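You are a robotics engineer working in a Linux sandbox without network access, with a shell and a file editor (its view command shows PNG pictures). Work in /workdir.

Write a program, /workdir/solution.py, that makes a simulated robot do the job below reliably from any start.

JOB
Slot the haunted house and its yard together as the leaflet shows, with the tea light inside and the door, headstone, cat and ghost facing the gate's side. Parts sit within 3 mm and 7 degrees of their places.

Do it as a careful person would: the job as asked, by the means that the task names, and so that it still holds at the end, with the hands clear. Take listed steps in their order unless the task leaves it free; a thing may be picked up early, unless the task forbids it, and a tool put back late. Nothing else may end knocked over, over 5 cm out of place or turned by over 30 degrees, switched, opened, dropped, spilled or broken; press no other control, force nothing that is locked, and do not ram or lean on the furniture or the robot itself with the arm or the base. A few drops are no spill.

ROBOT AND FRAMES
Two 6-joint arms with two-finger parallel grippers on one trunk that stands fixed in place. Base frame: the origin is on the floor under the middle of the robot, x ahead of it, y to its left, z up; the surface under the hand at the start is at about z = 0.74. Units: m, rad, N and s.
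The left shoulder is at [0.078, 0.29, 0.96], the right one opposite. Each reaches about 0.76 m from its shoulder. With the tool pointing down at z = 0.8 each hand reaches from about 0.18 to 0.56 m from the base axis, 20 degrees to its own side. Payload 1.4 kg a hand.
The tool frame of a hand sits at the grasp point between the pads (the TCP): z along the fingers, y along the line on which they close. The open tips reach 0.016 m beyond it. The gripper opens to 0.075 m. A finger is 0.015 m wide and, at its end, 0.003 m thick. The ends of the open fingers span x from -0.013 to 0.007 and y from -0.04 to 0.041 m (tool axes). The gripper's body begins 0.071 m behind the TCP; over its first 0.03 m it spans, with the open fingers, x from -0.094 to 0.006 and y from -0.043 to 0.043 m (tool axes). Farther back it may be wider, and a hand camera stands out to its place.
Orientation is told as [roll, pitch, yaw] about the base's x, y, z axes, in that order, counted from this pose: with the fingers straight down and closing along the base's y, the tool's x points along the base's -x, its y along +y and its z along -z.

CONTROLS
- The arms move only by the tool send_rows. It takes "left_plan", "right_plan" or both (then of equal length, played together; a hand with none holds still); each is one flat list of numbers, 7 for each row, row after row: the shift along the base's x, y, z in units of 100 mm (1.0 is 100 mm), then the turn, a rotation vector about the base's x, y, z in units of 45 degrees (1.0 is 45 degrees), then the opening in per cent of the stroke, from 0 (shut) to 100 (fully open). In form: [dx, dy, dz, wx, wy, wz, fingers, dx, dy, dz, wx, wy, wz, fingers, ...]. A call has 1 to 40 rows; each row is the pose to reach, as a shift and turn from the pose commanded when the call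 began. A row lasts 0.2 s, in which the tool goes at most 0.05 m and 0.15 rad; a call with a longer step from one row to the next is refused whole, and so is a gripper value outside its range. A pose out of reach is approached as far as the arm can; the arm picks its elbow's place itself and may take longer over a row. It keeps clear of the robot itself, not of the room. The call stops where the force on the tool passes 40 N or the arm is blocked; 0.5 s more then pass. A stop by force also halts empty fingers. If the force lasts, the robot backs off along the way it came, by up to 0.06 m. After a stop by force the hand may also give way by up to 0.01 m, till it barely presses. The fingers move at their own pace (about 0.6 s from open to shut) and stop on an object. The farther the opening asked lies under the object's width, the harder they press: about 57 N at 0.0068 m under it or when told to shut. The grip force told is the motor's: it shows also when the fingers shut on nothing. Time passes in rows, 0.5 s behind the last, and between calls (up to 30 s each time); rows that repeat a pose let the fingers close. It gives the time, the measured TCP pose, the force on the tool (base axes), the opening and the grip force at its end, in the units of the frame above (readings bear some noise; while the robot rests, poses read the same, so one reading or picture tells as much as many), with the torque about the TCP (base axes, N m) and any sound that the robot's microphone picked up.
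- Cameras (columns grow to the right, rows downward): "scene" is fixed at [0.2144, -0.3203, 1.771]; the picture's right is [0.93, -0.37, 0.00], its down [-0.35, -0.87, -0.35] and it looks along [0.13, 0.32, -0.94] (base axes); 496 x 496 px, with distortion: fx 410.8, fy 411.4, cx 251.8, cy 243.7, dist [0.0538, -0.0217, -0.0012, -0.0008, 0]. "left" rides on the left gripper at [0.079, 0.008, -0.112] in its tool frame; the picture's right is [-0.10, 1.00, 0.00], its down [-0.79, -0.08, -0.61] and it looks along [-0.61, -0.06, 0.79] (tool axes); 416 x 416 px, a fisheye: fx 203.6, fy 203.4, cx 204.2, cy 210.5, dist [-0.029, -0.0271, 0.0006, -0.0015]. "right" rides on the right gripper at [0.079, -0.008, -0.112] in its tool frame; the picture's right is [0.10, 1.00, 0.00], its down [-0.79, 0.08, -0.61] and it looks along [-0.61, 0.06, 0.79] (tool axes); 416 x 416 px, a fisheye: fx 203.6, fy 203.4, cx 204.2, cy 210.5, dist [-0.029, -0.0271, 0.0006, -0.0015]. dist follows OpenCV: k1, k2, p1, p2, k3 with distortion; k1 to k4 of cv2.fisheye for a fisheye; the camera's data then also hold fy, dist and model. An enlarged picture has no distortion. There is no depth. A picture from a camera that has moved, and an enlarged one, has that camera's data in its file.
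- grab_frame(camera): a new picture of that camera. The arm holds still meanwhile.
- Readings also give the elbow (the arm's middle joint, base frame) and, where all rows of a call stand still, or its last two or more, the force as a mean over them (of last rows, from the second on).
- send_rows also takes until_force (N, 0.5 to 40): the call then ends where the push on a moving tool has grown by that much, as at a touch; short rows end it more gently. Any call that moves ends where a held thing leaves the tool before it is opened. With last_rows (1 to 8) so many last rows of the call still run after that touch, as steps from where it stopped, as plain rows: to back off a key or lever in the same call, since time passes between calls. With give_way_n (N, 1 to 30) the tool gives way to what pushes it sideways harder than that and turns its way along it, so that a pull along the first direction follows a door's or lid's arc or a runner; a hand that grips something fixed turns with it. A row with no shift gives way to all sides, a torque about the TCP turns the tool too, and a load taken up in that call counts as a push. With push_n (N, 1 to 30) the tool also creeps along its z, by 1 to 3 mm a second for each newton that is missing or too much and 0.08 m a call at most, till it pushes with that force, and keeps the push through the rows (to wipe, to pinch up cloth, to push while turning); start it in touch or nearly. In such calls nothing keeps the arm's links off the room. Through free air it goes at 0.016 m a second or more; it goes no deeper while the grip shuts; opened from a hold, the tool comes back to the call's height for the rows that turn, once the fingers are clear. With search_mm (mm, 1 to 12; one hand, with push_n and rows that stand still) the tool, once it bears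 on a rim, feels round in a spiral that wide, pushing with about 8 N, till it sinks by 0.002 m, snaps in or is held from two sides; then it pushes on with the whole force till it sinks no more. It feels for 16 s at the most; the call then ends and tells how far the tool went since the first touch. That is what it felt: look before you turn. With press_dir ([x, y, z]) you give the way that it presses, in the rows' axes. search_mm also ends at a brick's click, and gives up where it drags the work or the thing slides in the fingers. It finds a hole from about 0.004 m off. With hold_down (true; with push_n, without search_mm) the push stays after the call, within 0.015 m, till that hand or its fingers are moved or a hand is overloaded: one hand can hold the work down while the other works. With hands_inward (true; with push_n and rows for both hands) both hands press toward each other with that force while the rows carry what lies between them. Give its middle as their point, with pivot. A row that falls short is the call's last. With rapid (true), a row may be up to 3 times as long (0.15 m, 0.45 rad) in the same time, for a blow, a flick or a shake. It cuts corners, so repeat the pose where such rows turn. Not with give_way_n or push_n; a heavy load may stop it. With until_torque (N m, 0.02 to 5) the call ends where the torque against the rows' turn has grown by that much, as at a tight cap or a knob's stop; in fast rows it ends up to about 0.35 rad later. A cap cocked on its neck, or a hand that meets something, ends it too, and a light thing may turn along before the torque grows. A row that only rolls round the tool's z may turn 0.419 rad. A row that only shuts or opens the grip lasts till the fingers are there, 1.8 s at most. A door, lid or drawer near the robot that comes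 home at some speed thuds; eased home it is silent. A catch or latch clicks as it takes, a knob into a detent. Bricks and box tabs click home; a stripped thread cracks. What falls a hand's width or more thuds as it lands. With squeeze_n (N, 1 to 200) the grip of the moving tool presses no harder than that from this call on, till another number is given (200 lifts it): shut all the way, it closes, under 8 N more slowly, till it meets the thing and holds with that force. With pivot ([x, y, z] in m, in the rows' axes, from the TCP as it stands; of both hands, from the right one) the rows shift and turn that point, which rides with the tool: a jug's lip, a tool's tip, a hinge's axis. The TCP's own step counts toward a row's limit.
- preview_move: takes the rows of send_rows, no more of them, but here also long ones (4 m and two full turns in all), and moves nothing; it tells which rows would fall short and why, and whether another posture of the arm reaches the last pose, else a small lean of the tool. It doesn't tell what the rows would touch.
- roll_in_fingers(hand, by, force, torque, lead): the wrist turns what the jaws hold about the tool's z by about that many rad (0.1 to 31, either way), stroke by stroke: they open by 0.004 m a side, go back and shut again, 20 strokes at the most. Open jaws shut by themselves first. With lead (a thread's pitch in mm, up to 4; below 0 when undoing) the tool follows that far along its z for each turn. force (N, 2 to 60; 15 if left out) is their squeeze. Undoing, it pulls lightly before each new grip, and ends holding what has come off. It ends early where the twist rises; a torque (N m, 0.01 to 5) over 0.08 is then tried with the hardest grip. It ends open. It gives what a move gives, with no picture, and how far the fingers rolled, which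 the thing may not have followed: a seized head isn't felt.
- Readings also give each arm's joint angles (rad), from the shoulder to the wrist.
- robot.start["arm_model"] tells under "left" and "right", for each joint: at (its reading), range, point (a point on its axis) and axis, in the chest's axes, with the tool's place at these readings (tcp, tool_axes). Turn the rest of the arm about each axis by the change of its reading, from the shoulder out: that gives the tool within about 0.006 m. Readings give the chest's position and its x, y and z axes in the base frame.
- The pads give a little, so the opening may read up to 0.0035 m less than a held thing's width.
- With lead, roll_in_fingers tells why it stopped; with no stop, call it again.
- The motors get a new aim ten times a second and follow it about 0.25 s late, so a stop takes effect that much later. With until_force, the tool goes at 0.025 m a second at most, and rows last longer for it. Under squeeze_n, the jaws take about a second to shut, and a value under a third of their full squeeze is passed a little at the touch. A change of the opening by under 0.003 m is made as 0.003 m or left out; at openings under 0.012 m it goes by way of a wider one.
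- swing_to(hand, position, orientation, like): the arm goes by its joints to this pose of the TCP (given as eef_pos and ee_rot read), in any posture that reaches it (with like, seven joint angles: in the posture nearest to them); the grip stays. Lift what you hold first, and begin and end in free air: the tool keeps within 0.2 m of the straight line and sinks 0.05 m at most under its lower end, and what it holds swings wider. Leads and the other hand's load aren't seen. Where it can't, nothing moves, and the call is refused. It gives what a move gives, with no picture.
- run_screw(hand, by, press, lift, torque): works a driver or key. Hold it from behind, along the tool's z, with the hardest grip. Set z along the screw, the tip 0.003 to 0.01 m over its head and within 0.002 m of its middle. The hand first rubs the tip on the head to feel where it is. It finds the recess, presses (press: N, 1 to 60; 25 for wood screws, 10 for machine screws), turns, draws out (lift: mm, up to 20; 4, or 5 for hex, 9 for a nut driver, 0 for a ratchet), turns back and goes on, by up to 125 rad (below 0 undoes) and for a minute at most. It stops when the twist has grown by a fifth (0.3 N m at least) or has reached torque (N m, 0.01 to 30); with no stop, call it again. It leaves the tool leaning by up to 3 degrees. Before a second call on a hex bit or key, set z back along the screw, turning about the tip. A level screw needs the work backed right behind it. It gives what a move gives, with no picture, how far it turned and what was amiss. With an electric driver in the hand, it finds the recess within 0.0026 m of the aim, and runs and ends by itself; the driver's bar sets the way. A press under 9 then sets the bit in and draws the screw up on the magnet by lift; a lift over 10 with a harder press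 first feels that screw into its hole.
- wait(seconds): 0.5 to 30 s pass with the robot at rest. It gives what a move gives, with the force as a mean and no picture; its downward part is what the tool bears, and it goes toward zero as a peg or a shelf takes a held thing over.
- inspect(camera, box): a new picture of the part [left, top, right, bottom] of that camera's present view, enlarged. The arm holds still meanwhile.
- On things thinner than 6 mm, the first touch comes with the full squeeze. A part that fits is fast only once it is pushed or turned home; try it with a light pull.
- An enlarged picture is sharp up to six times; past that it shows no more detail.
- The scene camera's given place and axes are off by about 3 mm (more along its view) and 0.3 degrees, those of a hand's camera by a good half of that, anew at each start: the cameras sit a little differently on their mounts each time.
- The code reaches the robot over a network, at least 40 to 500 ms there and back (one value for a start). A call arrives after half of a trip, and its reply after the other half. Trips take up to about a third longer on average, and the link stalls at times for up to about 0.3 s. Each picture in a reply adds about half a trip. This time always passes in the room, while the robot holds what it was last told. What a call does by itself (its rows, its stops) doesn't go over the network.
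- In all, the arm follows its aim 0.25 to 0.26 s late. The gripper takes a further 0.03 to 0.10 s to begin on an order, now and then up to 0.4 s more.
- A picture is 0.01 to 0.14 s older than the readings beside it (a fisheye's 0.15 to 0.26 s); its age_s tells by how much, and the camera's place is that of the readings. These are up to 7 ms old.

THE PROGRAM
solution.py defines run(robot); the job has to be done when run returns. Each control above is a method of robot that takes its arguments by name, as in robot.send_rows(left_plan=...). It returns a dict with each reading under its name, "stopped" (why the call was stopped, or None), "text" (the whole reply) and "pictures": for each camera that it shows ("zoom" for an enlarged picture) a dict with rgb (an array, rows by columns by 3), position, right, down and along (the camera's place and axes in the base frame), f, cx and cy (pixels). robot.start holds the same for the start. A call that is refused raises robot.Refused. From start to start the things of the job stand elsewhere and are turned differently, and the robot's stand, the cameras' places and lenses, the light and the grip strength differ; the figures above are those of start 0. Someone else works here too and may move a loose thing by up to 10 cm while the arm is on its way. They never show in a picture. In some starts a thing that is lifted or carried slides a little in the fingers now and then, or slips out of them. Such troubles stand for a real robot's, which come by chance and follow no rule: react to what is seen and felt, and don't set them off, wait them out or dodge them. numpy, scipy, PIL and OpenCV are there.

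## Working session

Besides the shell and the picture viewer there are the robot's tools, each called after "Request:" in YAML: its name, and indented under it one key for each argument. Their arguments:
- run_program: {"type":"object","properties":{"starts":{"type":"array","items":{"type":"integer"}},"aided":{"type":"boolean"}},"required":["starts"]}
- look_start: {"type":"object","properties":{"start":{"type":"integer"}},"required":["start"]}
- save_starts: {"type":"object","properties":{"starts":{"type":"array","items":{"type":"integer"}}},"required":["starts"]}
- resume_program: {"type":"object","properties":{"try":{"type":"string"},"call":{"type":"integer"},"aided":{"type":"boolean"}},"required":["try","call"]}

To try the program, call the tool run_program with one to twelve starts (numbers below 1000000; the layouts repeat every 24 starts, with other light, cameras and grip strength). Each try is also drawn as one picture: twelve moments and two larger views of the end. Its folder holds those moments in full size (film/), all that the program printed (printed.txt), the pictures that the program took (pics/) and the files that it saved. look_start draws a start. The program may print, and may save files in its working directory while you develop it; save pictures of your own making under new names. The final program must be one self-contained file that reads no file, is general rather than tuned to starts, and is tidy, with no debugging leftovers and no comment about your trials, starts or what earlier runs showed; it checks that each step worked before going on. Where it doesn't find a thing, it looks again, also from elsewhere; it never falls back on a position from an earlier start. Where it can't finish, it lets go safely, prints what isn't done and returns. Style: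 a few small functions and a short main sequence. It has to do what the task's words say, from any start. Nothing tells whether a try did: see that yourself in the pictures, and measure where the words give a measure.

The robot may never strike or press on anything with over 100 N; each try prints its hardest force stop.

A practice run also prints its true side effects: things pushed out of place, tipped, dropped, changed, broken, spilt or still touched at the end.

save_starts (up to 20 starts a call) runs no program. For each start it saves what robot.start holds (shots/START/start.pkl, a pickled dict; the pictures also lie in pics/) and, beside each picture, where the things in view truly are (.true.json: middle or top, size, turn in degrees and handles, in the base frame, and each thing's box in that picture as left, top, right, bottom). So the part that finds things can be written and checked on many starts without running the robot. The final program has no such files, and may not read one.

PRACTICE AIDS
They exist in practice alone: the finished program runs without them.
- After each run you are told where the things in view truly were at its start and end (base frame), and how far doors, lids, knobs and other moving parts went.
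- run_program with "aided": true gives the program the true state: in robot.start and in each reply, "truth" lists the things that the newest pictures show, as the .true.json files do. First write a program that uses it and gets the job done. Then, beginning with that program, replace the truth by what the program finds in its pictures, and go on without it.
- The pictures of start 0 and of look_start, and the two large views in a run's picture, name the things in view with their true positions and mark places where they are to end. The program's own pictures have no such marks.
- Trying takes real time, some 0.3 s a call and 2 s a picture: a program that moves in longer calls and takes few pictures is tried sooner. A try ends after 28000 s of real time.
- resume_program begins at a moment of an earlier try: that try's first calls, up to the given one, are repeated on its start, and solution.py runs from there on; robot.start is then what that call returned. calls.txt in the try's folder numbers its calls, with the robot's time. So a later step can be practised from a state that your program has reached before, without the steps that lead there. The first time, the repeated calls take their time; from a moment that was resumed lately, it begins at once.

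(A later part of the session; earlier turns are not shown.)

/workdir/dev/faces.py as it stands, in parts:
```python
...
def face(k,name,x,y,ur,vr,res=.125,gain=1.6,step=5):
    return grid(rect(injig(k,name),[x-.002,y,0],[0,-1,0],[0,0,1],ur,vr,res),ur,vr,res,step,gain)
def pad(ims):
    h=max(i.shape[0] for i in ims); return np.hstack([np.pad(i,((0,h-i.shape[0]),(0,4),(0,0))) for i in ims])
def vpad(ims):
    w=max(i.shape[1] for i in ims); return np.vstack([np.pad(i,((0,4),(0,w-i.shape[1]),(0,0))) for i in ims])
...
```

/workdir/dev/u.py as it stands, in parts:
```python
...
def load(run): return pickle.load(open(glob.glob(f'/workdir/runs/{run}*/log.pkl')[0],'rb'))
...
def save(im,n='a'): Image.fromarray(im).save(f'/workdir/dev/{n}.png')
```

```bash
cd /workdir/dev; for f in base.py u.py fit0.py kin.py faces.py e5.py e6.py mont.py; do echo "#### $f"; cat $f; done
```

```text
#### base.py
import numpy as np, pickle, os, time, cv2
from scipy.spatial.transform import Rotation as Rot
np.set_printoptions(precision=4,suppress=True,linewidth=170)
DOWN=np.diag([-1.,1,-1])
def rv(v): return Rot.from_rotvec(v).as_matrix()
def lg(R): return Rot.from_matrix(R).as_rotvec()
def ori(r=0,p=0,y=0): return Rot.from_euler('xyz',[r,p,y],degrees=True).as_matrix()@DOWN
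def rpy(R): return Rot.from_matrix(R@DOWN).as_euler('xyz')
def read(r,h): return np.array(r[h+'_eef_pos']), Rot.from_euler('xyz',r[h+'_ee_rot']).as_matrix()@DOWN
def fish_px(pic,X):
    R=np.array([pic['right'],pic['down'],pic['along']]); c=(np.atleast_2d(X)-pic['position'])@R.T
    if pic.get('model')=='fisheye':
        r=np.hypot(c[:,0],c[:,1]); t=np.arctan2(r,c[:,2]); k=pic['dist']
        d=t*(1+k[0]*t**2+k[1]*t**4+k[2]*t**6+k[3]*t**8)/np.maximum(r,1e-9)
        return np.c_[pic['f']*c[:,0]*d+pic['cx'],pic['fy']*c[:,1]*d+pic['cy']]
    x=c[:,0]/c[:,2];y=c[:,1]/c[:,2]
    if pic.get('model')=='radial':
        k=pic['dist'];r2=x*x+y*y;s=1+k[0]*r2+k[1]*r2*r2+k[4]*r2**3
        x,y=x*s+2*k[2]*x*y+k[3]*(r2+2*x*x),y*s+k[2]*(r2+2*y*y)+2*k[3]*x*y
    return np.c_[pic['f']*x+pic['cx'],pic.get('fy',pic['f'])*y+pic['cy']]
LOG=[]
def keep(tag,r):
    LOG.append((tag,{k:v for k,v in r.items() if k!='text'})); return r
def dump():
    pickle.dump(LOG,open('log.pkl','wb'))
def swing(robot,h,p,R,**k):
    return robot.swing_to(hand=h,position=[float(x) for x in p],orientation=[float(x) for x in rpy(R)],**k)
def rows(dp,w,g,n=None):
    n=n or int(max(1,np.ceil(np.linalg.norm(dp)/0.04),np.ceil(np.linalg.norm(w)/0.13)))
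    return [float(x) for i in range(1,n+1) for x in (*(np.array(dp)*10*i/n),*(np.array(w)/(np.pi/4)*i/n),g)]
def zoom(robot,cam,full,X,half,tag):
    u=fish_px(full,np.array(X))[0]; W=full['rgb'].shape[1]
    u=np.clip(u,half,W-half)
    return keep(tag,robot.inspect(camera=cam,box=[int(u[0]-half),int(u[1]-half),int(u[0]+half),int(u[1]+half)]))
#### u.py
import sys; sys.path.insert(0,'/workdir/dev')
from base import *
from PIL import Image
import glob
def load(run): return pickle.load(open(glob.glob(f'/workdir/runs/{run}*/log.pkl')[0],'rb'))
def pic(e): return list(e[1]['pictures'].values())[0]
def rect(p,O,U,V,ur,vr,res):
    """image with columns along U, rows along -V; ranges in mm"""
    u=np.arange(ur[0],ur[1]+1e-9,res);v=np.arange(vr[1],vr[0]-1e-9,-res)
    uu,vv=np.meshgrid(u,v)
    X=np.array(O)+(uu.reshape(-1,1)*np.array(U)+vv.reshape(-1,1)*np.array(V))/1000
    px=fish_px(p,X).astype(np.float32).reshape(len(v),len(u),2)
    return cv2.remap(p['rgb'],px[...,0],px[...,1],cv2.INTER_CUBIC)
def grid(im,ur,vr,res,step=10,gain=1.0):
    im=np.clip(im.astype(float)*gain,0,255).astype(np.uint8); o=im.copy()
    for u in range(int(np.ceil(ur[0]/step))*step,int(ur[1])+1,step):
        x=int(round((u-ur[0])/res)); cv2.line(o,(x,0),(x,im.shape[0]),(0,255,255),1)
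    for v in range(int(np.ceil(vr[0]/step))*step,int(vr[1])+1,step):
        y=int(round((vr[1]-v)/res)); cv2.line(o,(0,y),(im.shape[1],y),(0,255,255),1)
    im=cv2.addWeighted(im,0.75,o,0.25,0)
    for u in range(int(np.ceil(ur[0]/step))*step,int(ur[1])+1,step):
        cv2.putText(im,str(u),(int((u-ur[0])/res)+1,10),0,0.35,(255,255,255),1)
    for v in range(int(np.ceil(vr[0]/step))*step,int(vr[1])+1,step):
        cv2.putText(im,str(v),(1,int((vr[1]-v)/res)-1),0,0.35,(255,255,255),1)
    return im
def save(im,n='a'): Image.fromarray(im).save(f'/workdir/dev/{n}.png')
#### fit0.py
from u import *
def T(p=(0,0,0),R=np.eye(3)):
    M=np.eye(4);M[:3,:3]=R;M[:3,3]=p;return M
def ap(M,X): return X@M[:3,:3].T+M[:3,3]
def campose(p): return T(p['position'],np.array([p['right'],p['down'],p['along']]).T)
def proj(p,c):
    q=dict(p);q.update(position=np.zeros(3),right=[1,0,0],down=[0,1,0],along=[0,0,1]);return fish_px(q,c)
def ring(poly,step,trim=0.0005):
    P=[];D=[];I=[]
    for i,(a,b) in enumerate(zip(poly,np.roll(poly,-1,0))):
        L=np.linalg.norm(b-a);n=max(1,int(round(L/step)))
        for s in (np.arange(n)+.5)/n: P.append(a+(b-a)*s);D.append((b-a)/L);I.append(i)
    return np.array(P),np.array(D),np.array(I)
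def rectp(u,v,a,b,z): return np.array([[v+sv*b/2,-(u+su*a/2),z] for su,sv in[(-1,-1),(1,-1),(1,1),(-1,1)]])/1000
def gon(u,v,d,z):
    a=np.radians(15+30*np.arange(12));r=d/2/np.cos(np.radians(15))
    return np.c_[v+r*np.sin(a),-(u+r*np.cos(a)),np.full(12,z)]/1000
ZT=12
HOLES=[rectp(u,v,a+.6,b+.6,ZT) for u,v,a,b in[(-10,68,56,4),(-10,8,56,4),(84,45,36,36),(-100,42,20,4),(-102,-32,20,4),(-58,-38,20,4),(-16,-38,16,4),(106,-30,20,4),(-82,-78,60,4),(-10,-78,40,4),(62,-78,60,4)]]+[gon(-10,38,36.6,ZT),gon(28,-36,16.6,ZT),gon(66,-38,16.6,ZT)]
RINGS=HOLES+[rectp(0,0,260,180,ZT)[::-1]]
_r=[ring(h,0.002) for h in RINGS]
PP=np.vstack([r[0] for r in _r]);PD=np.vstack([r[1] for r in _r]);PI=np.concatenate([r[2]+100*k for k,r in enumerate(_r)])
def measure(p,M,P,D,rad,pol):
    c=ap(M,P);uv=proj(p,c);t=proj(p,ap(M,P+D*1e-4))-uv;t/=np.linalg.norm(t,axis=1,keepdims=True)+1e-12
    n=np.c_[t[:,1],-t[:,0]]
    sc=np.abs(((proj(p,ap(M,P+np.cross([0,0,1],D)*1e-4))-uv)*n).sum(1))/1e-4
    W=p['rgb'].shape[0]; R=int(np.ceil(rad))+2
    ok=(c[:,2]>0.01)&(uv>2).all(1)&(uv<W-3).all(1)
    s=np.arange(-R,R+.01,.5)
    xy=(uv[:,None]+s[None,:,None]*n[:,None]).astype(np.float32)
    img=p['rgb'].astype(np.float32)
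    pr=sum(cv2.remap(img,xy[...,0]+np.float32(k*t[:,None,0]),xy[...,1]+np.float32(k*t[:,None,1]),cv2.INTER_LINEAR,borderMode=cv2.BORDER_REPLICATE) for k in(-1,0,1))/3
    g=pr[:,4:]-pr[:,:-4]; s=s[2:-2]
    m=np.linalg.norm(g,axis=2)
    m=np.where((pol[:,None]==0)|(g.sum(2)*pol[:,None]>0),m,0)
    k=np.clip((m*np.exp(-.5*(s/(rad*1.2))**2)).argmax(1),2,len(s)-3);i=np.arange(len(k))
    for _ in range(2):k=np.clip(k+(m[i,k+1]>m[i,k]).astype(int)-(m[i,k-1]>m[i,k]),2,len(s)-3)
    a,b,cc=m[i,k-2],m[i,k],m[i,k+2]
    off=s[k]+np.clip(.5*(a-cc)/np.minimum(a-2*b+cc,-1e-6),-1,1)
    return uv,n,off,ok&(b>12),sc
def fitplate(pics,J,rads=(30,15,8,4,2,2),sig=(.02,.1),P=PP,D=PD,pol=None):
    """J: jig in base (as read)"""
    if pol is None: pol=np.where(PI<1400,-1,0)
    J0=J.copy()
    for rad in rads:
        obs=[]
        for p in pics:
            C=np.linalg.inv(campose(p));uv,n,off,ok,sc=measure(p,C@J,P,D,max(1.5,rad*p['f']/700),pol);obs.append((p,C,uv+n*off[:,None],n,ok,sc,max(1.5,rad*p['f']/700)))
        for it in range(5):
            def res(J): return np.concatenate([((proj(p,ap(C@J,P[ok]))-q[ok])*n[ok]).sum(1) for p,C,q,n,ok,sc,r in obs])
            rr=np.concatenate([np.full(o[4].sum(),o[6]) for o in obs])
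            r=res(J);A=np.array([(res(J@T(d[:3],rv(d[3:])))-r)/1e-6 for d in np.eye(6)*1e-6]).T
            w=1/(1+(r/(rr*.3))**2)**2
            E=np.linalg.inv(J0)@J;e=np.r_[E[:3,3],lg(E[:3,:3])];L=np.diag([sig[0]**-2]*3+[sig[1]**-2]*3)
            d=-np.linalg.solve((A.T*w)@A+L,(A.T*w)@r+L@e);J=J@T(d[:3],rv(d[3:]))
    r=res(J)
    return J,r,obs
def overlay(p,M,P,col=(255,0,255),sc=2,im=None):
    if im is None: im=cv2.resize(p['rgb'],None,fx=sc,fy=sc,interpolation=cv2.INTER_CUBIC)
    c=ap(np.linalg.inv(campose(p))@M,P)
    for u in proj(p,c[c[:,2]>.01]):
        if np.abs(u).max()<2000: cv2.circle(im,tuple(np.round(((u+.5)*sc-.5)*4).astype(int).tolist()),3,col,-1,cv2.LINE_AA,2)
    return im
#### kin.py
from fit0 import *
def Rx(a): c,s=np.cos(a),np.sin(a);return np.array([[1,0,0],[0,c,-s],[0,s,c]])
def Ry(a): c,s=np.cos(a),np.sin(a);return np.array([[c,0,s],[0,1,0],[-s,0,c]])
def Rz(a): c,s=np.cos(a),np.sin(a);return np.array([[c,-s,0],[s,c,0],[0,0,1]])
SIDE={'left':1,'right':-1}
def fk(h,q):
    s=SIDE[h]
    M=T([.06,.3*s,.96],Rz(-s*q[0]))@T([.02,0,0],Ry(q[1]))@T([0,0,.264],Ry(q[2]-np.pi/2))@T([.245,0,.06],Ry(q[3]-np.pi/2))
    return M@T([0,0,-.074],Rx(s*(q[4]-np.pi/2)))@T([0,0,0],Rz(s*q[5]))@T([-.044,0,-.1663],DOWN)
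def diff(A,B): return np.r_[A[:3,3]-B[:3,3],lg(A[:3,:3]@B[:3,:3].T)]
def jac(h,q): M=fk(h,q);return np.array([diff(fk(h,q+d),M)/1e-6 for d in np.eye(6)*1e-6]).T
def ik(h,M,q):
    q=np.array(q,float)
    for i in range(20):
        e=diff(M,fk(h,q))
        if np.abs(e).max()<1e-7: break
        q=q+np.clip(np.linalg.solve(jac(h,q),e),-.3,.3)
    return q
def qread(r,h): return np.delete(r[h+'_joint angles'],2)
def Tread(r,h): return T(*read(r,h))
def camT(h):
    s=SIDE[h]
    return T([.079,.008*s,-.112],Rot.from_matrix(np.array([[-0.097*s,0.9953,0],[-0.7875,-0.0768*s,-0.6116],[-0.6087,-0.0596*s,0.7912]]).T).as_matrix())
fm=lambda v,n=5,d=1:' '.join(f'{x:{n}.{d}f}' for x in v)
def dmm(A,B): d=diff(A,B);return np.r_[d[:3]*1000,np.degrees(d[3:])]
LIM=np.array([[-2.583,3.019],[-1.536,2.059],[.035,3.054],[-1.536,1.536],[.035,3.107],[-2.059,2.059]])
def aik(h,M):
    s=SIDE[h];R=M[:3,:3]@DOWN;w=M[:3,3]+R@[.044,0,.1663]-[.06,.3*s,.96]
    az=np.arctan2(w[1],w[0]);R=Rz(-az)@R
    th=np.arctan2(R[0,2],R[2,2]);a=np.arcsin(-R[1,2]);roll=np.arctan2(R[1,0],R[1,1])
    x=np.hypot(w[0],w[1])-.02+.074*np.sin(th);z=w[2]+.074*np.cos(th)
    l1,l2=.264,np.hypot(.245,.06);c=(x*x+z*z-l1*l1-l2*l2)/(2*l1*l2)
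    if abs(c)>=1: return None
    b=np.arccos(c);q1=np.arctan2(x,z)-np.arctan2(l2*np.sin(b),l1+l2*c);q2=b+np.arctan2(.06,.245)
    return np.array([-s*az,q1,q2,th-q1-q2+np.pi,np.pi/2+s*a,s*roll])
def margin(q): return -1 if q is None else min((q-LIM[:,0]).min(),(LIM[:,1]-q).min())
#### faces.py
from fit0 import *
G,Js=pickle.load(open('g6.pkl','rb'))
def injig(k,name,idx=0):
    p=dict([p for t,p in G[k] if t[2:]==name][idx]); C=np.linalg.inv(Js[k])@campose(p)
    p.update(position=C[:3,3],right=C[:3,0],down=C[:3,1],along=C[:3,2]); return p
def face(k,name,x,y,ur,vr,res=.125,gain=1.6,step=5):
    return grid(rect(injig(k,name),[x-.002,y,0],[0,-1,0],[0,0,1],ur,vr,res),ur,vr,res,step,gain)
def pad(ims):
    h=max(i.shape[0] for i in ims); return np.hstack([np.pad(i,((0,h-i.shape[0]),(0,4),(0,0))) for i in ims])
def vpad(ims):
    w=max(i.shape[1] for i in ims); return np.vstack([np.pad(i,((0,4),(0,w-i.shape[1]),(0,0))) for i in ims])
if __name__=='__main__':
    save(pad([face('C','gable',.178,.135,(-55,55),(-10,115)),face('C','door',.178,.273,(-55,55),(-10,115))]))
    save(vpad([pad([face('A','head',-.09,.183,(-22,22),(-8,55),.1),face('B','cross',-.03,.183,(-22,22),(-8,55),.1),face('B','cat',.03,.183,(-25,25),(-8,55),.1,2.5),face('C','ghost',.09,.183,(-22,22),(-8,55),.1,1.1)]),pad([face('A','gate',-.105,.273,(-30,30),(-8,60),.1),face('A','f2',-.058,.273,(-50,50),(-8,60),.1,2)])]),'b')
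#### e5.py
import sys; sys.path.insert(0,'/workdir/dev')
from kin import *
class Arm:
    def __init__(s,robot,h): s.r=robot;s.h=h;s.C=Tread(robot.start,h);s.q=qread(robot.start,h);s.g=100
    def swing(s,M):
        r=swing(s.r,s.h,M[:3,3],M[:3,:3]);s.C=M.copy();s.q=ik(s.h,M,qread(r,s.h));return r
    def play(s,qs,**k):
        Ms=[fk(s.h,q) for q in qs];pl=[]
        for M in Ms: d=diff(M,s.C);pl+=[*(d[:3]*10),*(d[3:]/(np.pi/4)),s.g]
        r=s.r.send_rows(**{s.h+'_plan':[float(x) for x in pl]},**k);s.C=Ms[-1];s.q=qs[-1]
        if r['stopped']: print(r['stopped'])
        return r
def run(robot):
    keep('start',robot.start)
    swing(robot,'right',[0.25,-0.42,1.0],ori())
    h='left';A=Arm(robot,h);A.g=0
    rng=np.random.default_rng(0)
    D=np.array([6,22,18,15,9,11])*1e-3
    for pi,P in enumerate([[0.33,0.0,0.83],[0.36,-0.06,0.83]]):
        M0=T(P,ori(0,0,-90));A.swing(M0);q0=A.q
        for mode in ['app','dith1','dith2','dith3']:
            for i in range(8):
                d=rng.uniform(-1,1,6)*[.002,.002,.001,.005,.005,.015]
                M=T(M0[:3,3]+d[:3],rv(d[3:])@M0[:3,:3]);q=ik(h,M,q0)
                if mode=='app':
                    qa=ik(h,T(M[:3,3]+[0,0,.025],M[:3,:3]),q);a=qa-q
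                    a=np.where(a>=0,1,-1)*np.maximum(abs(a),3*D);a[[0,4,5]]=3*D[[0,4,5]]
                    if i==0: print(a)
                    qs=[q+a*s for s in [.5,1,1,.8,.6,.4,.2,0]]
                elif mode=='dith1': qs=[q+D*[1,1,-1,1,1,1]*s*(-1)**k for k,s in enumerate(np.linspace(2,.2,14))]+[q]
                elif mode=='dith2': qs=[q+D*[1,1,-1,1,1,1]*s*(-1)**(k//2) for k,s in enumerate(np.linspace(1.6,.3,20))]+[q]
                elif mode=='dith3': qs=[q+D*[1,1,-1,1,1,1]*s*(-1)**k for k,s in enumerate(np.linspace(1.2,.5,20))]+[q]
                r=A.play(qs);r['cmd']=M;r['qc']=q;keep(f'{pi}{mode}',r)
                keep('pic',robot.inspect(camera=h,box=[130,75,280,225]))
                if i==7:
                    keep('wait',robot.wait(seconds=3));keep('picw',robot.inspect(camera=h,box=[130,75,280,225]))
    dump()
#### e6.py
import sys; sys.path.insert(0,'/workdir/dev')
from kin import *
def run(robot):
    keep('start',robot.start)
    S=robot.start['pictures']['scene'];h='left'
    P=np.array([.45,.32,.95]);v=P-S['position'];v/=np.linalg.norm(v)
    x=np.cross(v,[0,0,1]);x/=np.linalg.norm(x); z=np.cross(v,x); z*=-np.sign(z[2]); z=rv(v*.5)@z
    swing(robot,'right',[0.25,-0.42,1.0],ori())
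    for tag,y in [('side',-v),('front',np.cross(z,v)),('back',-np.cross(z,v))]:
        R=np.array([np.cross(y,z),y,z]).T
        try: r=swing(robot,h,P,R)
        except robot.Refused as e: print(tag,e);continue
        for g in (100,6):
            r=keep('r',robot.send_rows(left_plan=rows([0,0,0],[0,0,0],g,5)))
            zoom(robot,'scene',S,P-z*.07,75,f'{tag}{g}')
            zoom(robot,'scene',S,P-z*.02,42,f'{tag}{g}z')
            if tag=='side': keep('own',robot.inspect(camera=h,box=[130,150,280,300]))
    dump()
#### mont.py
import sys, numpy as np
from PIL import Image
out=sys.argv[1]; cols=int(sys.argv[2]); sc=float(sys.argv[3]); fs=sys.argv[4:]
ims=[Image.open(f).convert('RGB') for f in fs]
w=int(max(i.width for i in ims)*sc); h=int(max(i.height for i in ims)*sc)
rows=(len(ims)+cols-1)//cols
M=Image.new('RGB',(w*cols,h*rows))
for k,i in enumerate(ims):
    M.paste(i.resize((int(i.width*sc),int(i.height*sc)),Image.LANCZOS),((k%cols)*w,(k//cols)*h))
M.save(out)
```

```bash
cd /workdir; ls start0/pics pics shots/0 shots/0/pics; cat shots/0/pics/*scene.true.json; python3 - <<'E'
import pickle
G,Js=pickle.load(open('/workdir/dev/g6.pkl','rb'))
for k in G: print(k,[(t,round(p['f'])) for t,p in G[k]])
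E
```

```text
pics:

shots/0:
pics
start.pkl

shots/0/pics:
000_left.json
000_left.png
000_left.true.json
000_right.json
000_right.png
000_right.true.json
000_scene.json
000_scene.png
000_scene.true.json

start0/pics:
000_left.json
000_left.png
000_right.json
000_right.png
000_scene.json
000_scene.png
{"time_s": 0.0, "things": [{"name": "door wall", "centre": [0.518, 0.203, 0.802], "size": [0.096, 0.004, 0.109], "yaw": -90.0, "tilt": 3, "foot_top_z": [0.748, 0.857], "box": [277, 145, 294, 185]}, {"name": "stone gable wall", "centre": [0.518, 0.065, 0.802], "size": [0.096, 0.004, 0.109], "yaw": -90.0, "tilt": 3, "foot_top_z": [0.748, 0.857], "box": [296, 187, 313, 211]}, {"name": "window wall", "centre": [0.45, 0.203, 0.777], "size": [0.08, 0.004, 0.058], "yaw": -90.0, "tilt": 0, "foot_top_z": [0.748, 0.806], "box": [256, 162, 269, 191]}, {"name": "window wall", "centre": [0.392, 0.203, 0.777], "size": [0.08, 0.004, 0.058], "yaw": -90.0, "tilt": 0, "foot_top_z": [0.748, 0.806], "box": [236, 170, 249, 199]}, {"name": "gabled roof", "centre": [0.501, -0.323, 0.784], "size": [0.112, 0.086, 0.073], "yaw": 77.0, "tilt": 0, "foot_top_z": [0.748, 0.821], "box": [342, 327, 391, 380]}, {"name": "square tower", "centre": [0.532, -0.208, 0.804], "size": [0.036, 0.036, 0.112], "yaw": -108.0, "tilt": 0, "foot_top_z": [0.748, 0.86], "box": [346, 285, 375, 312]}, {"name": "tower spire", "centre": [0.37, -0.27, 0.779], "size": [0.044, 0.044, 0.062], "yaw": -90.0, "tilt": 0, "foot_top_z": [0.748, 0.81], "box": [294, 339, 319, 364]}, {"name": "battery tea light", "centre": [0.37, -0.35, 0.767], "size": [0.036, 0.036, 0.038], "yaw": -90.0, "tilt": 0, "foot_top_z": [0.748, 0.786], "box": [312, 376, 329, 394]}, {"name": "tree trunk", "centre": [0.502, -0.045, 0.798], "size": [0.05, 0.004, 0.101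], "yaw": -90.0, "tilt": 3, "foot_top_z": [0.748, 0.849], "box": [315, 241, 327, 255]}, {"name": "tree top", "centre": [0.5, -0.13, 0.8], "size": [0.055, 0.004, 0.104], "yaw": -90.0, "tilt": 0, "foot_top_z": [0.748, 0.852], "box": [326, 261, 341, 286]}, {"name": "picket fence", "centre": [0.33, 0.203, 0.768], "size": [0.084, 0.004, 0.04], "yaw": -90.0, "tilt": 0, "foot_top_z": [0.748, 0.788], "box": [218, 184, 228, 205]}, {"name": "picket fence", "centre": [0.282, 0.203, 0.768], "size": [0.084, 0.004, 0.04], "yaw": -90.0, "tilt": 0, "foot_top_z": [0.748, 0.788], "box": [199, 181, 211, 211]}, {"name": "yard gate", "centre": [0.235, 0.203, 0.775], "size": [0.048, 0.004, 0.054], "yaw": -90.0, "tilt": 0, "foot_top_z": [0.748, 0.802], "box": [183, 190, 192, 211]}, {"name": "round headstone", "centre": [0.25, 0.113, 0.77], "size": [0.028, 0.004, 0.045], "yaw": -90.0, "tilt": 0, "foot_top_z": [0.748, 0.793], "box": [202, 222, 208, 236]}, {"name": "grave cross", "centre": [0.31, 0.113, 0.773], "size": [0.028, 0.004, 0.051], "yaw": -90.0, "tilt": 0, "foot_top_z": [0.748, 0.799], "box": [223, 213, 228, 227]}, {"name": "little ghost", "centre": [0.43, 0.113, 0.773], "size": [0.038, 0.004, 0.049], "yaw": -90.0, "tilt": 0, "foot_top_z": [0.748, 0.797], "box": [265, 197, 272, 212]}]}A [('A:full', 204), ('A:gate', 756), ('A:f2', 767), ('A:f1', 922), ('A:head', 992), ('A:cross', 1239), ('A:cat', 1370), ('A:plate', 287)]
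B [('B:full', 204), ('B:cat', 1056), ('B:ghost', 1252), ('B:w2', 847), ('B:w1', 979), ('B:door', 855), ('B:f1', 698), ('B:cross', 808)]
C [('C:full', 204), ('C:gable', 662), ('C:trunk', 669), ('C:door', 503), ('C:ghost', 740), ('C:plate', 196)]
D [('D:full', 204), ('D:w2', 606), ('D:f1', 648), ('D:f2', 573), ('D:cat', 1246), ('D:cross', 1185), ('D:gate', 588), ('D:plate', 508)]
E [('E:full', 204), ('E:trunk', 721), ('E:top', 731), ('E:tower', 803), ('E:plate', 97)]
F [('F:full', 204), ('F:spire', 748), ('F:light', 807), ('F:roof', 378), ('F:plate', 97)]
G [('G:full', 204), ('G:spire', 194), ('G:light', 694), ('G:roof', 482)]
H [('H:full', 204), ('H:plate', 351)]
S [('S:x', 1759), ('S:x', 3140), ('S:x', 3128), ('S:x', 3131), ('S:x', 3128), ('S:x', 3123), ('S:x', 3128), ('S:x', 3126)]
```

View /workdir/start0/pics/000_scene.png

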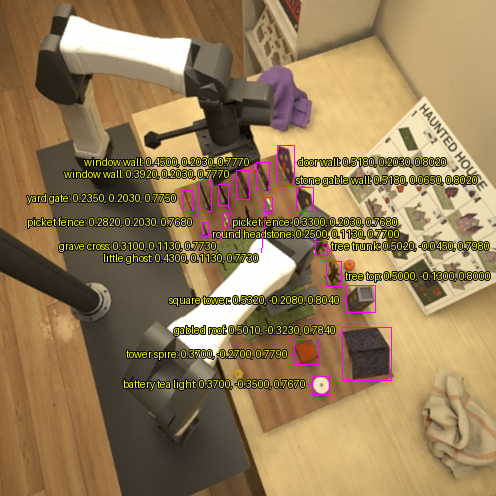

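```bash
cd /workdir/dev; python3 faces.py; python3 -c "
from PIL import Image
for n in 'ab': print(Image.open(n+'.png').size)"
```

```text
(1770, 1001)
(1840, 1320)
```

View /workdir/dev/a.png

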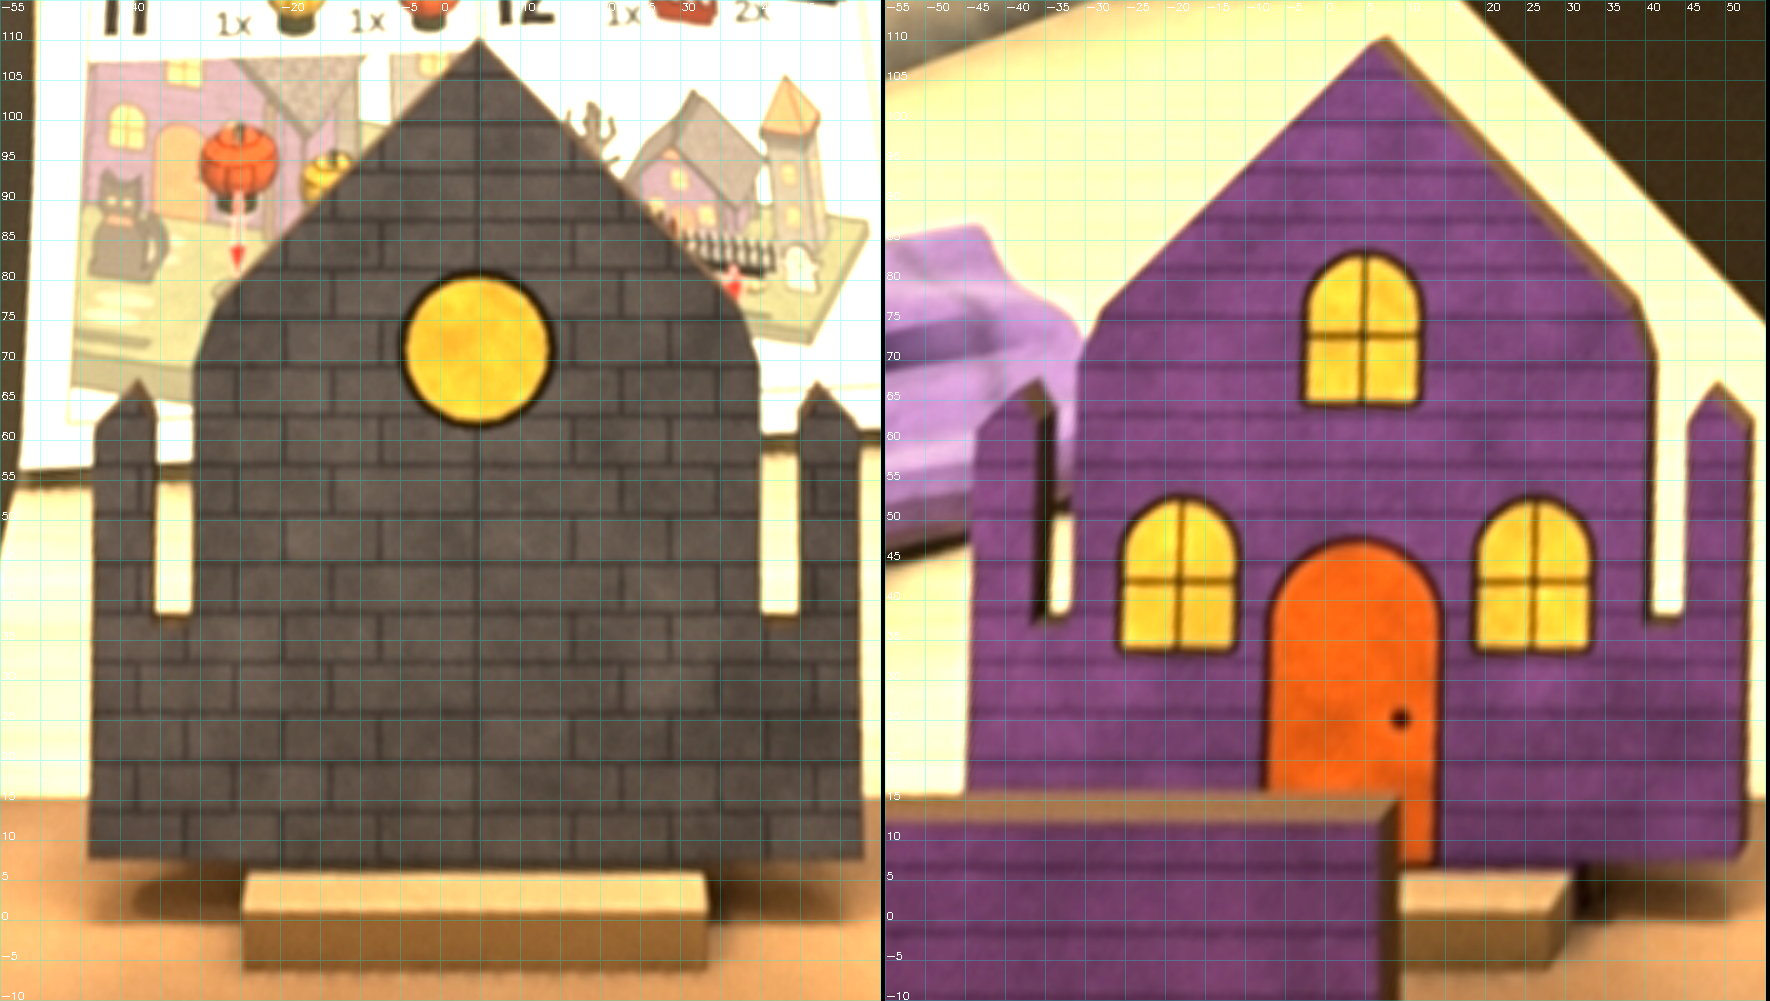

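View /workdir/dev/b.png

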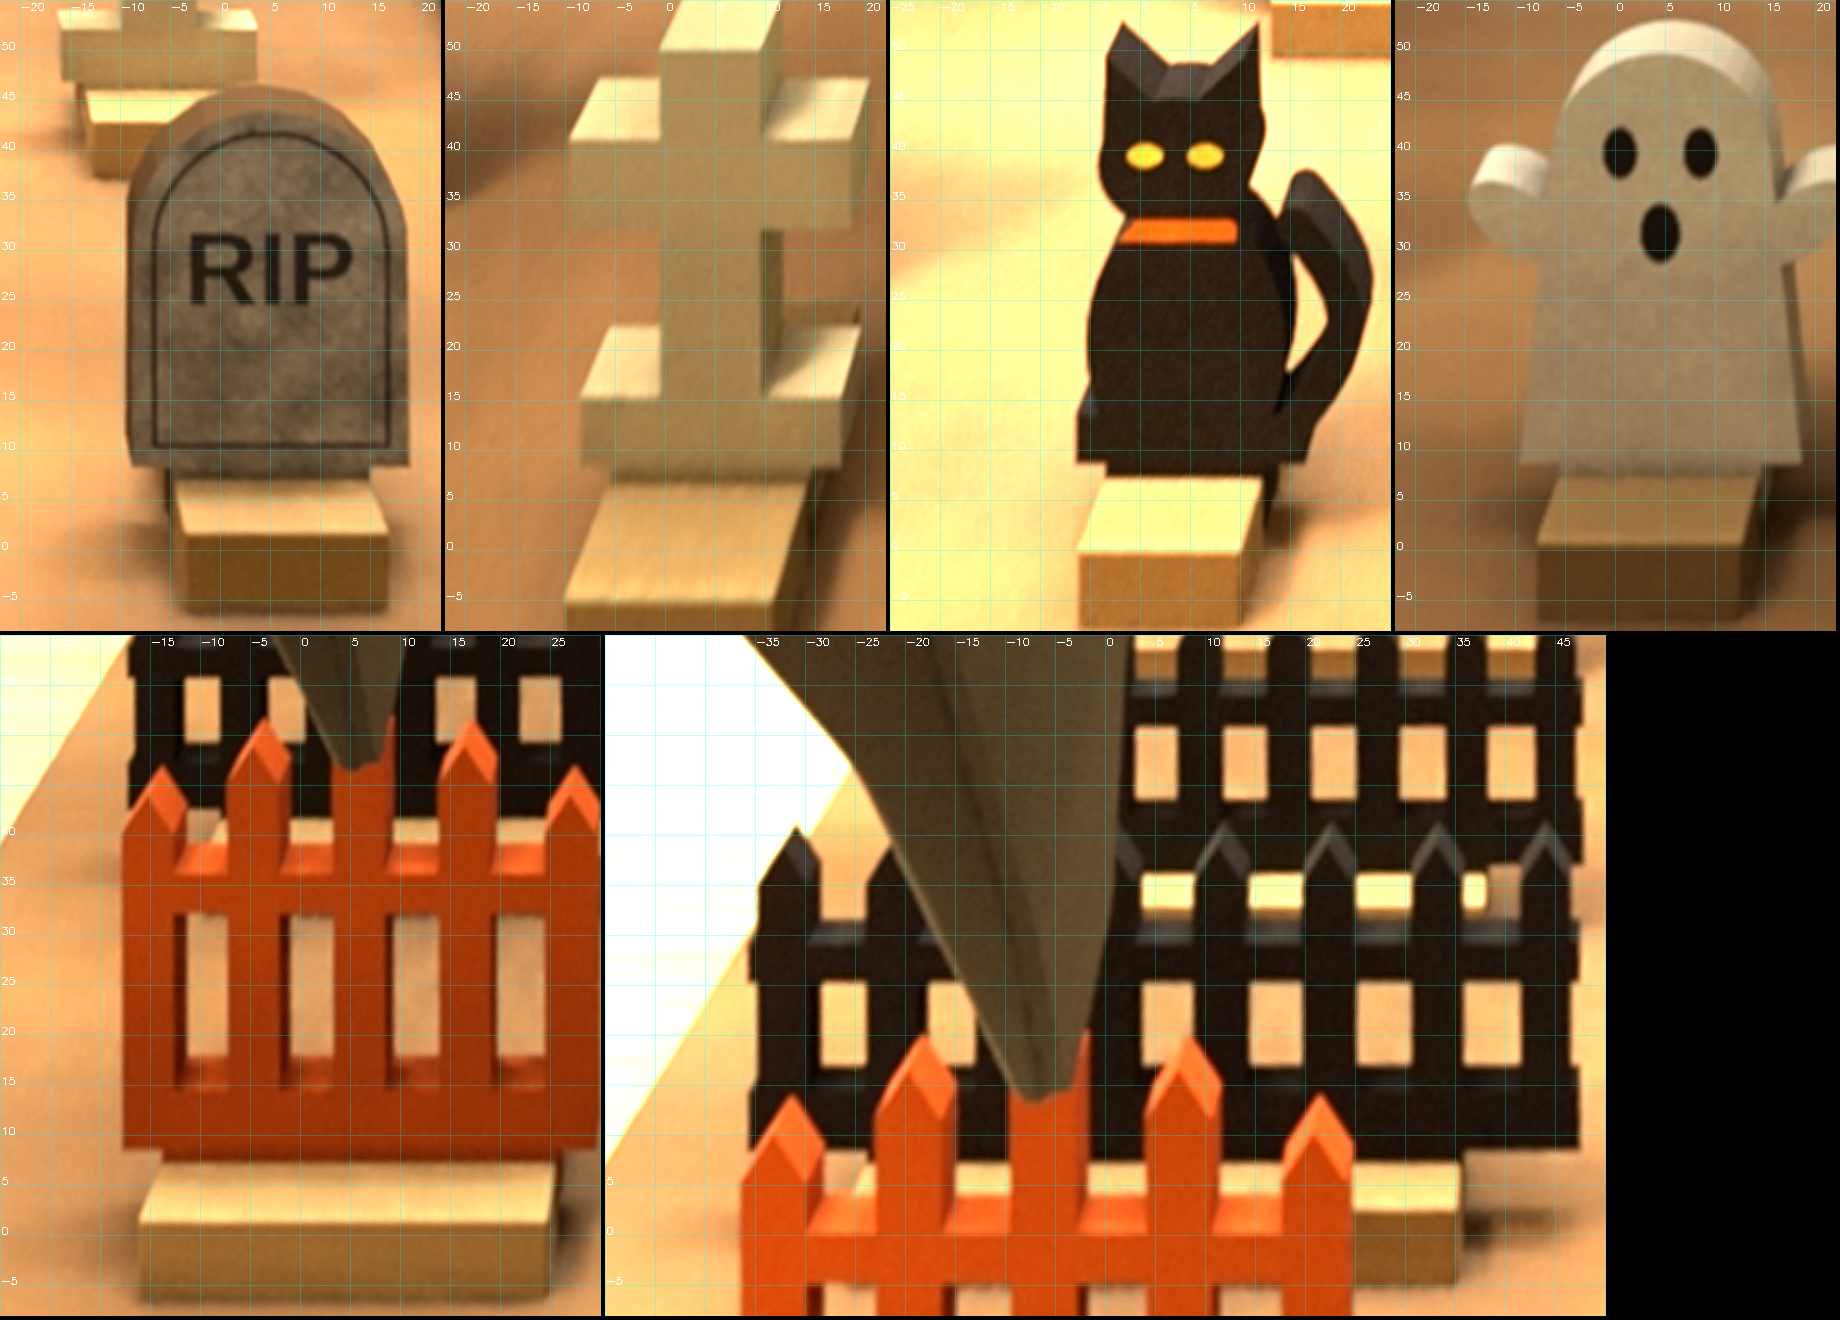

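```bash
cd /workdir/dev; cat > t.py <<'E'
from faces import *
save(pad([face('B','w2',.052,.2687,(-45,45),(-8,65),.14),face('E','trunk',.160,.020,(-32,32),(-8,110),.12,2),face('E','top',.160,-.065,(-32,32),(-8,110),.12,2)]))
E
python3 t.py
```

```text
(no output)
```

View /workdir/dev/a.png

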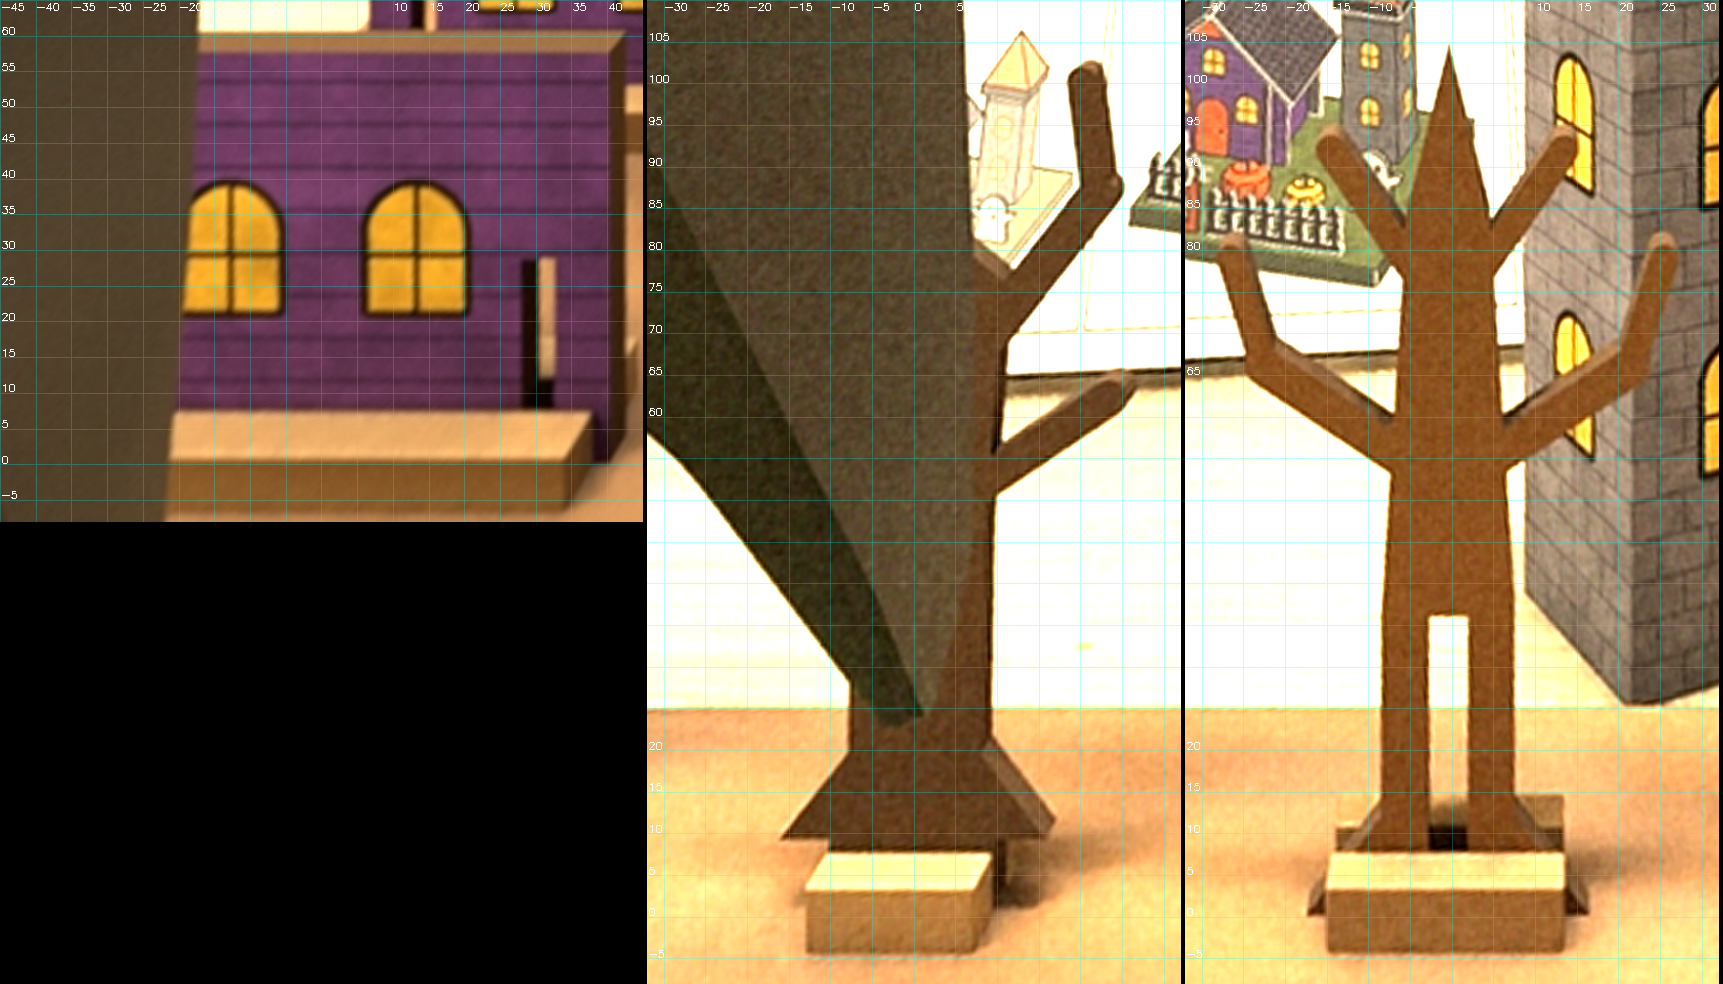

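```bash
cd /workdir/dev; cat > t.py <<'E'
from faces import *
save(pad([face('C','trunk',.160,.020,(-32,32),(-8,110),.12,2),face('D','cat',.030,.1787,(-25,25),(-8,55),.08,2.5)]))
ims=[p['rgb'] for k in 'EFG' for t,p in G[k] if t[2:] in('tower','spire','light','roof')]
save(vpad([pad(ims[:4]),pad(ims[4:])]),'b')
E
python3 t.py
```

```text
(no output)
```

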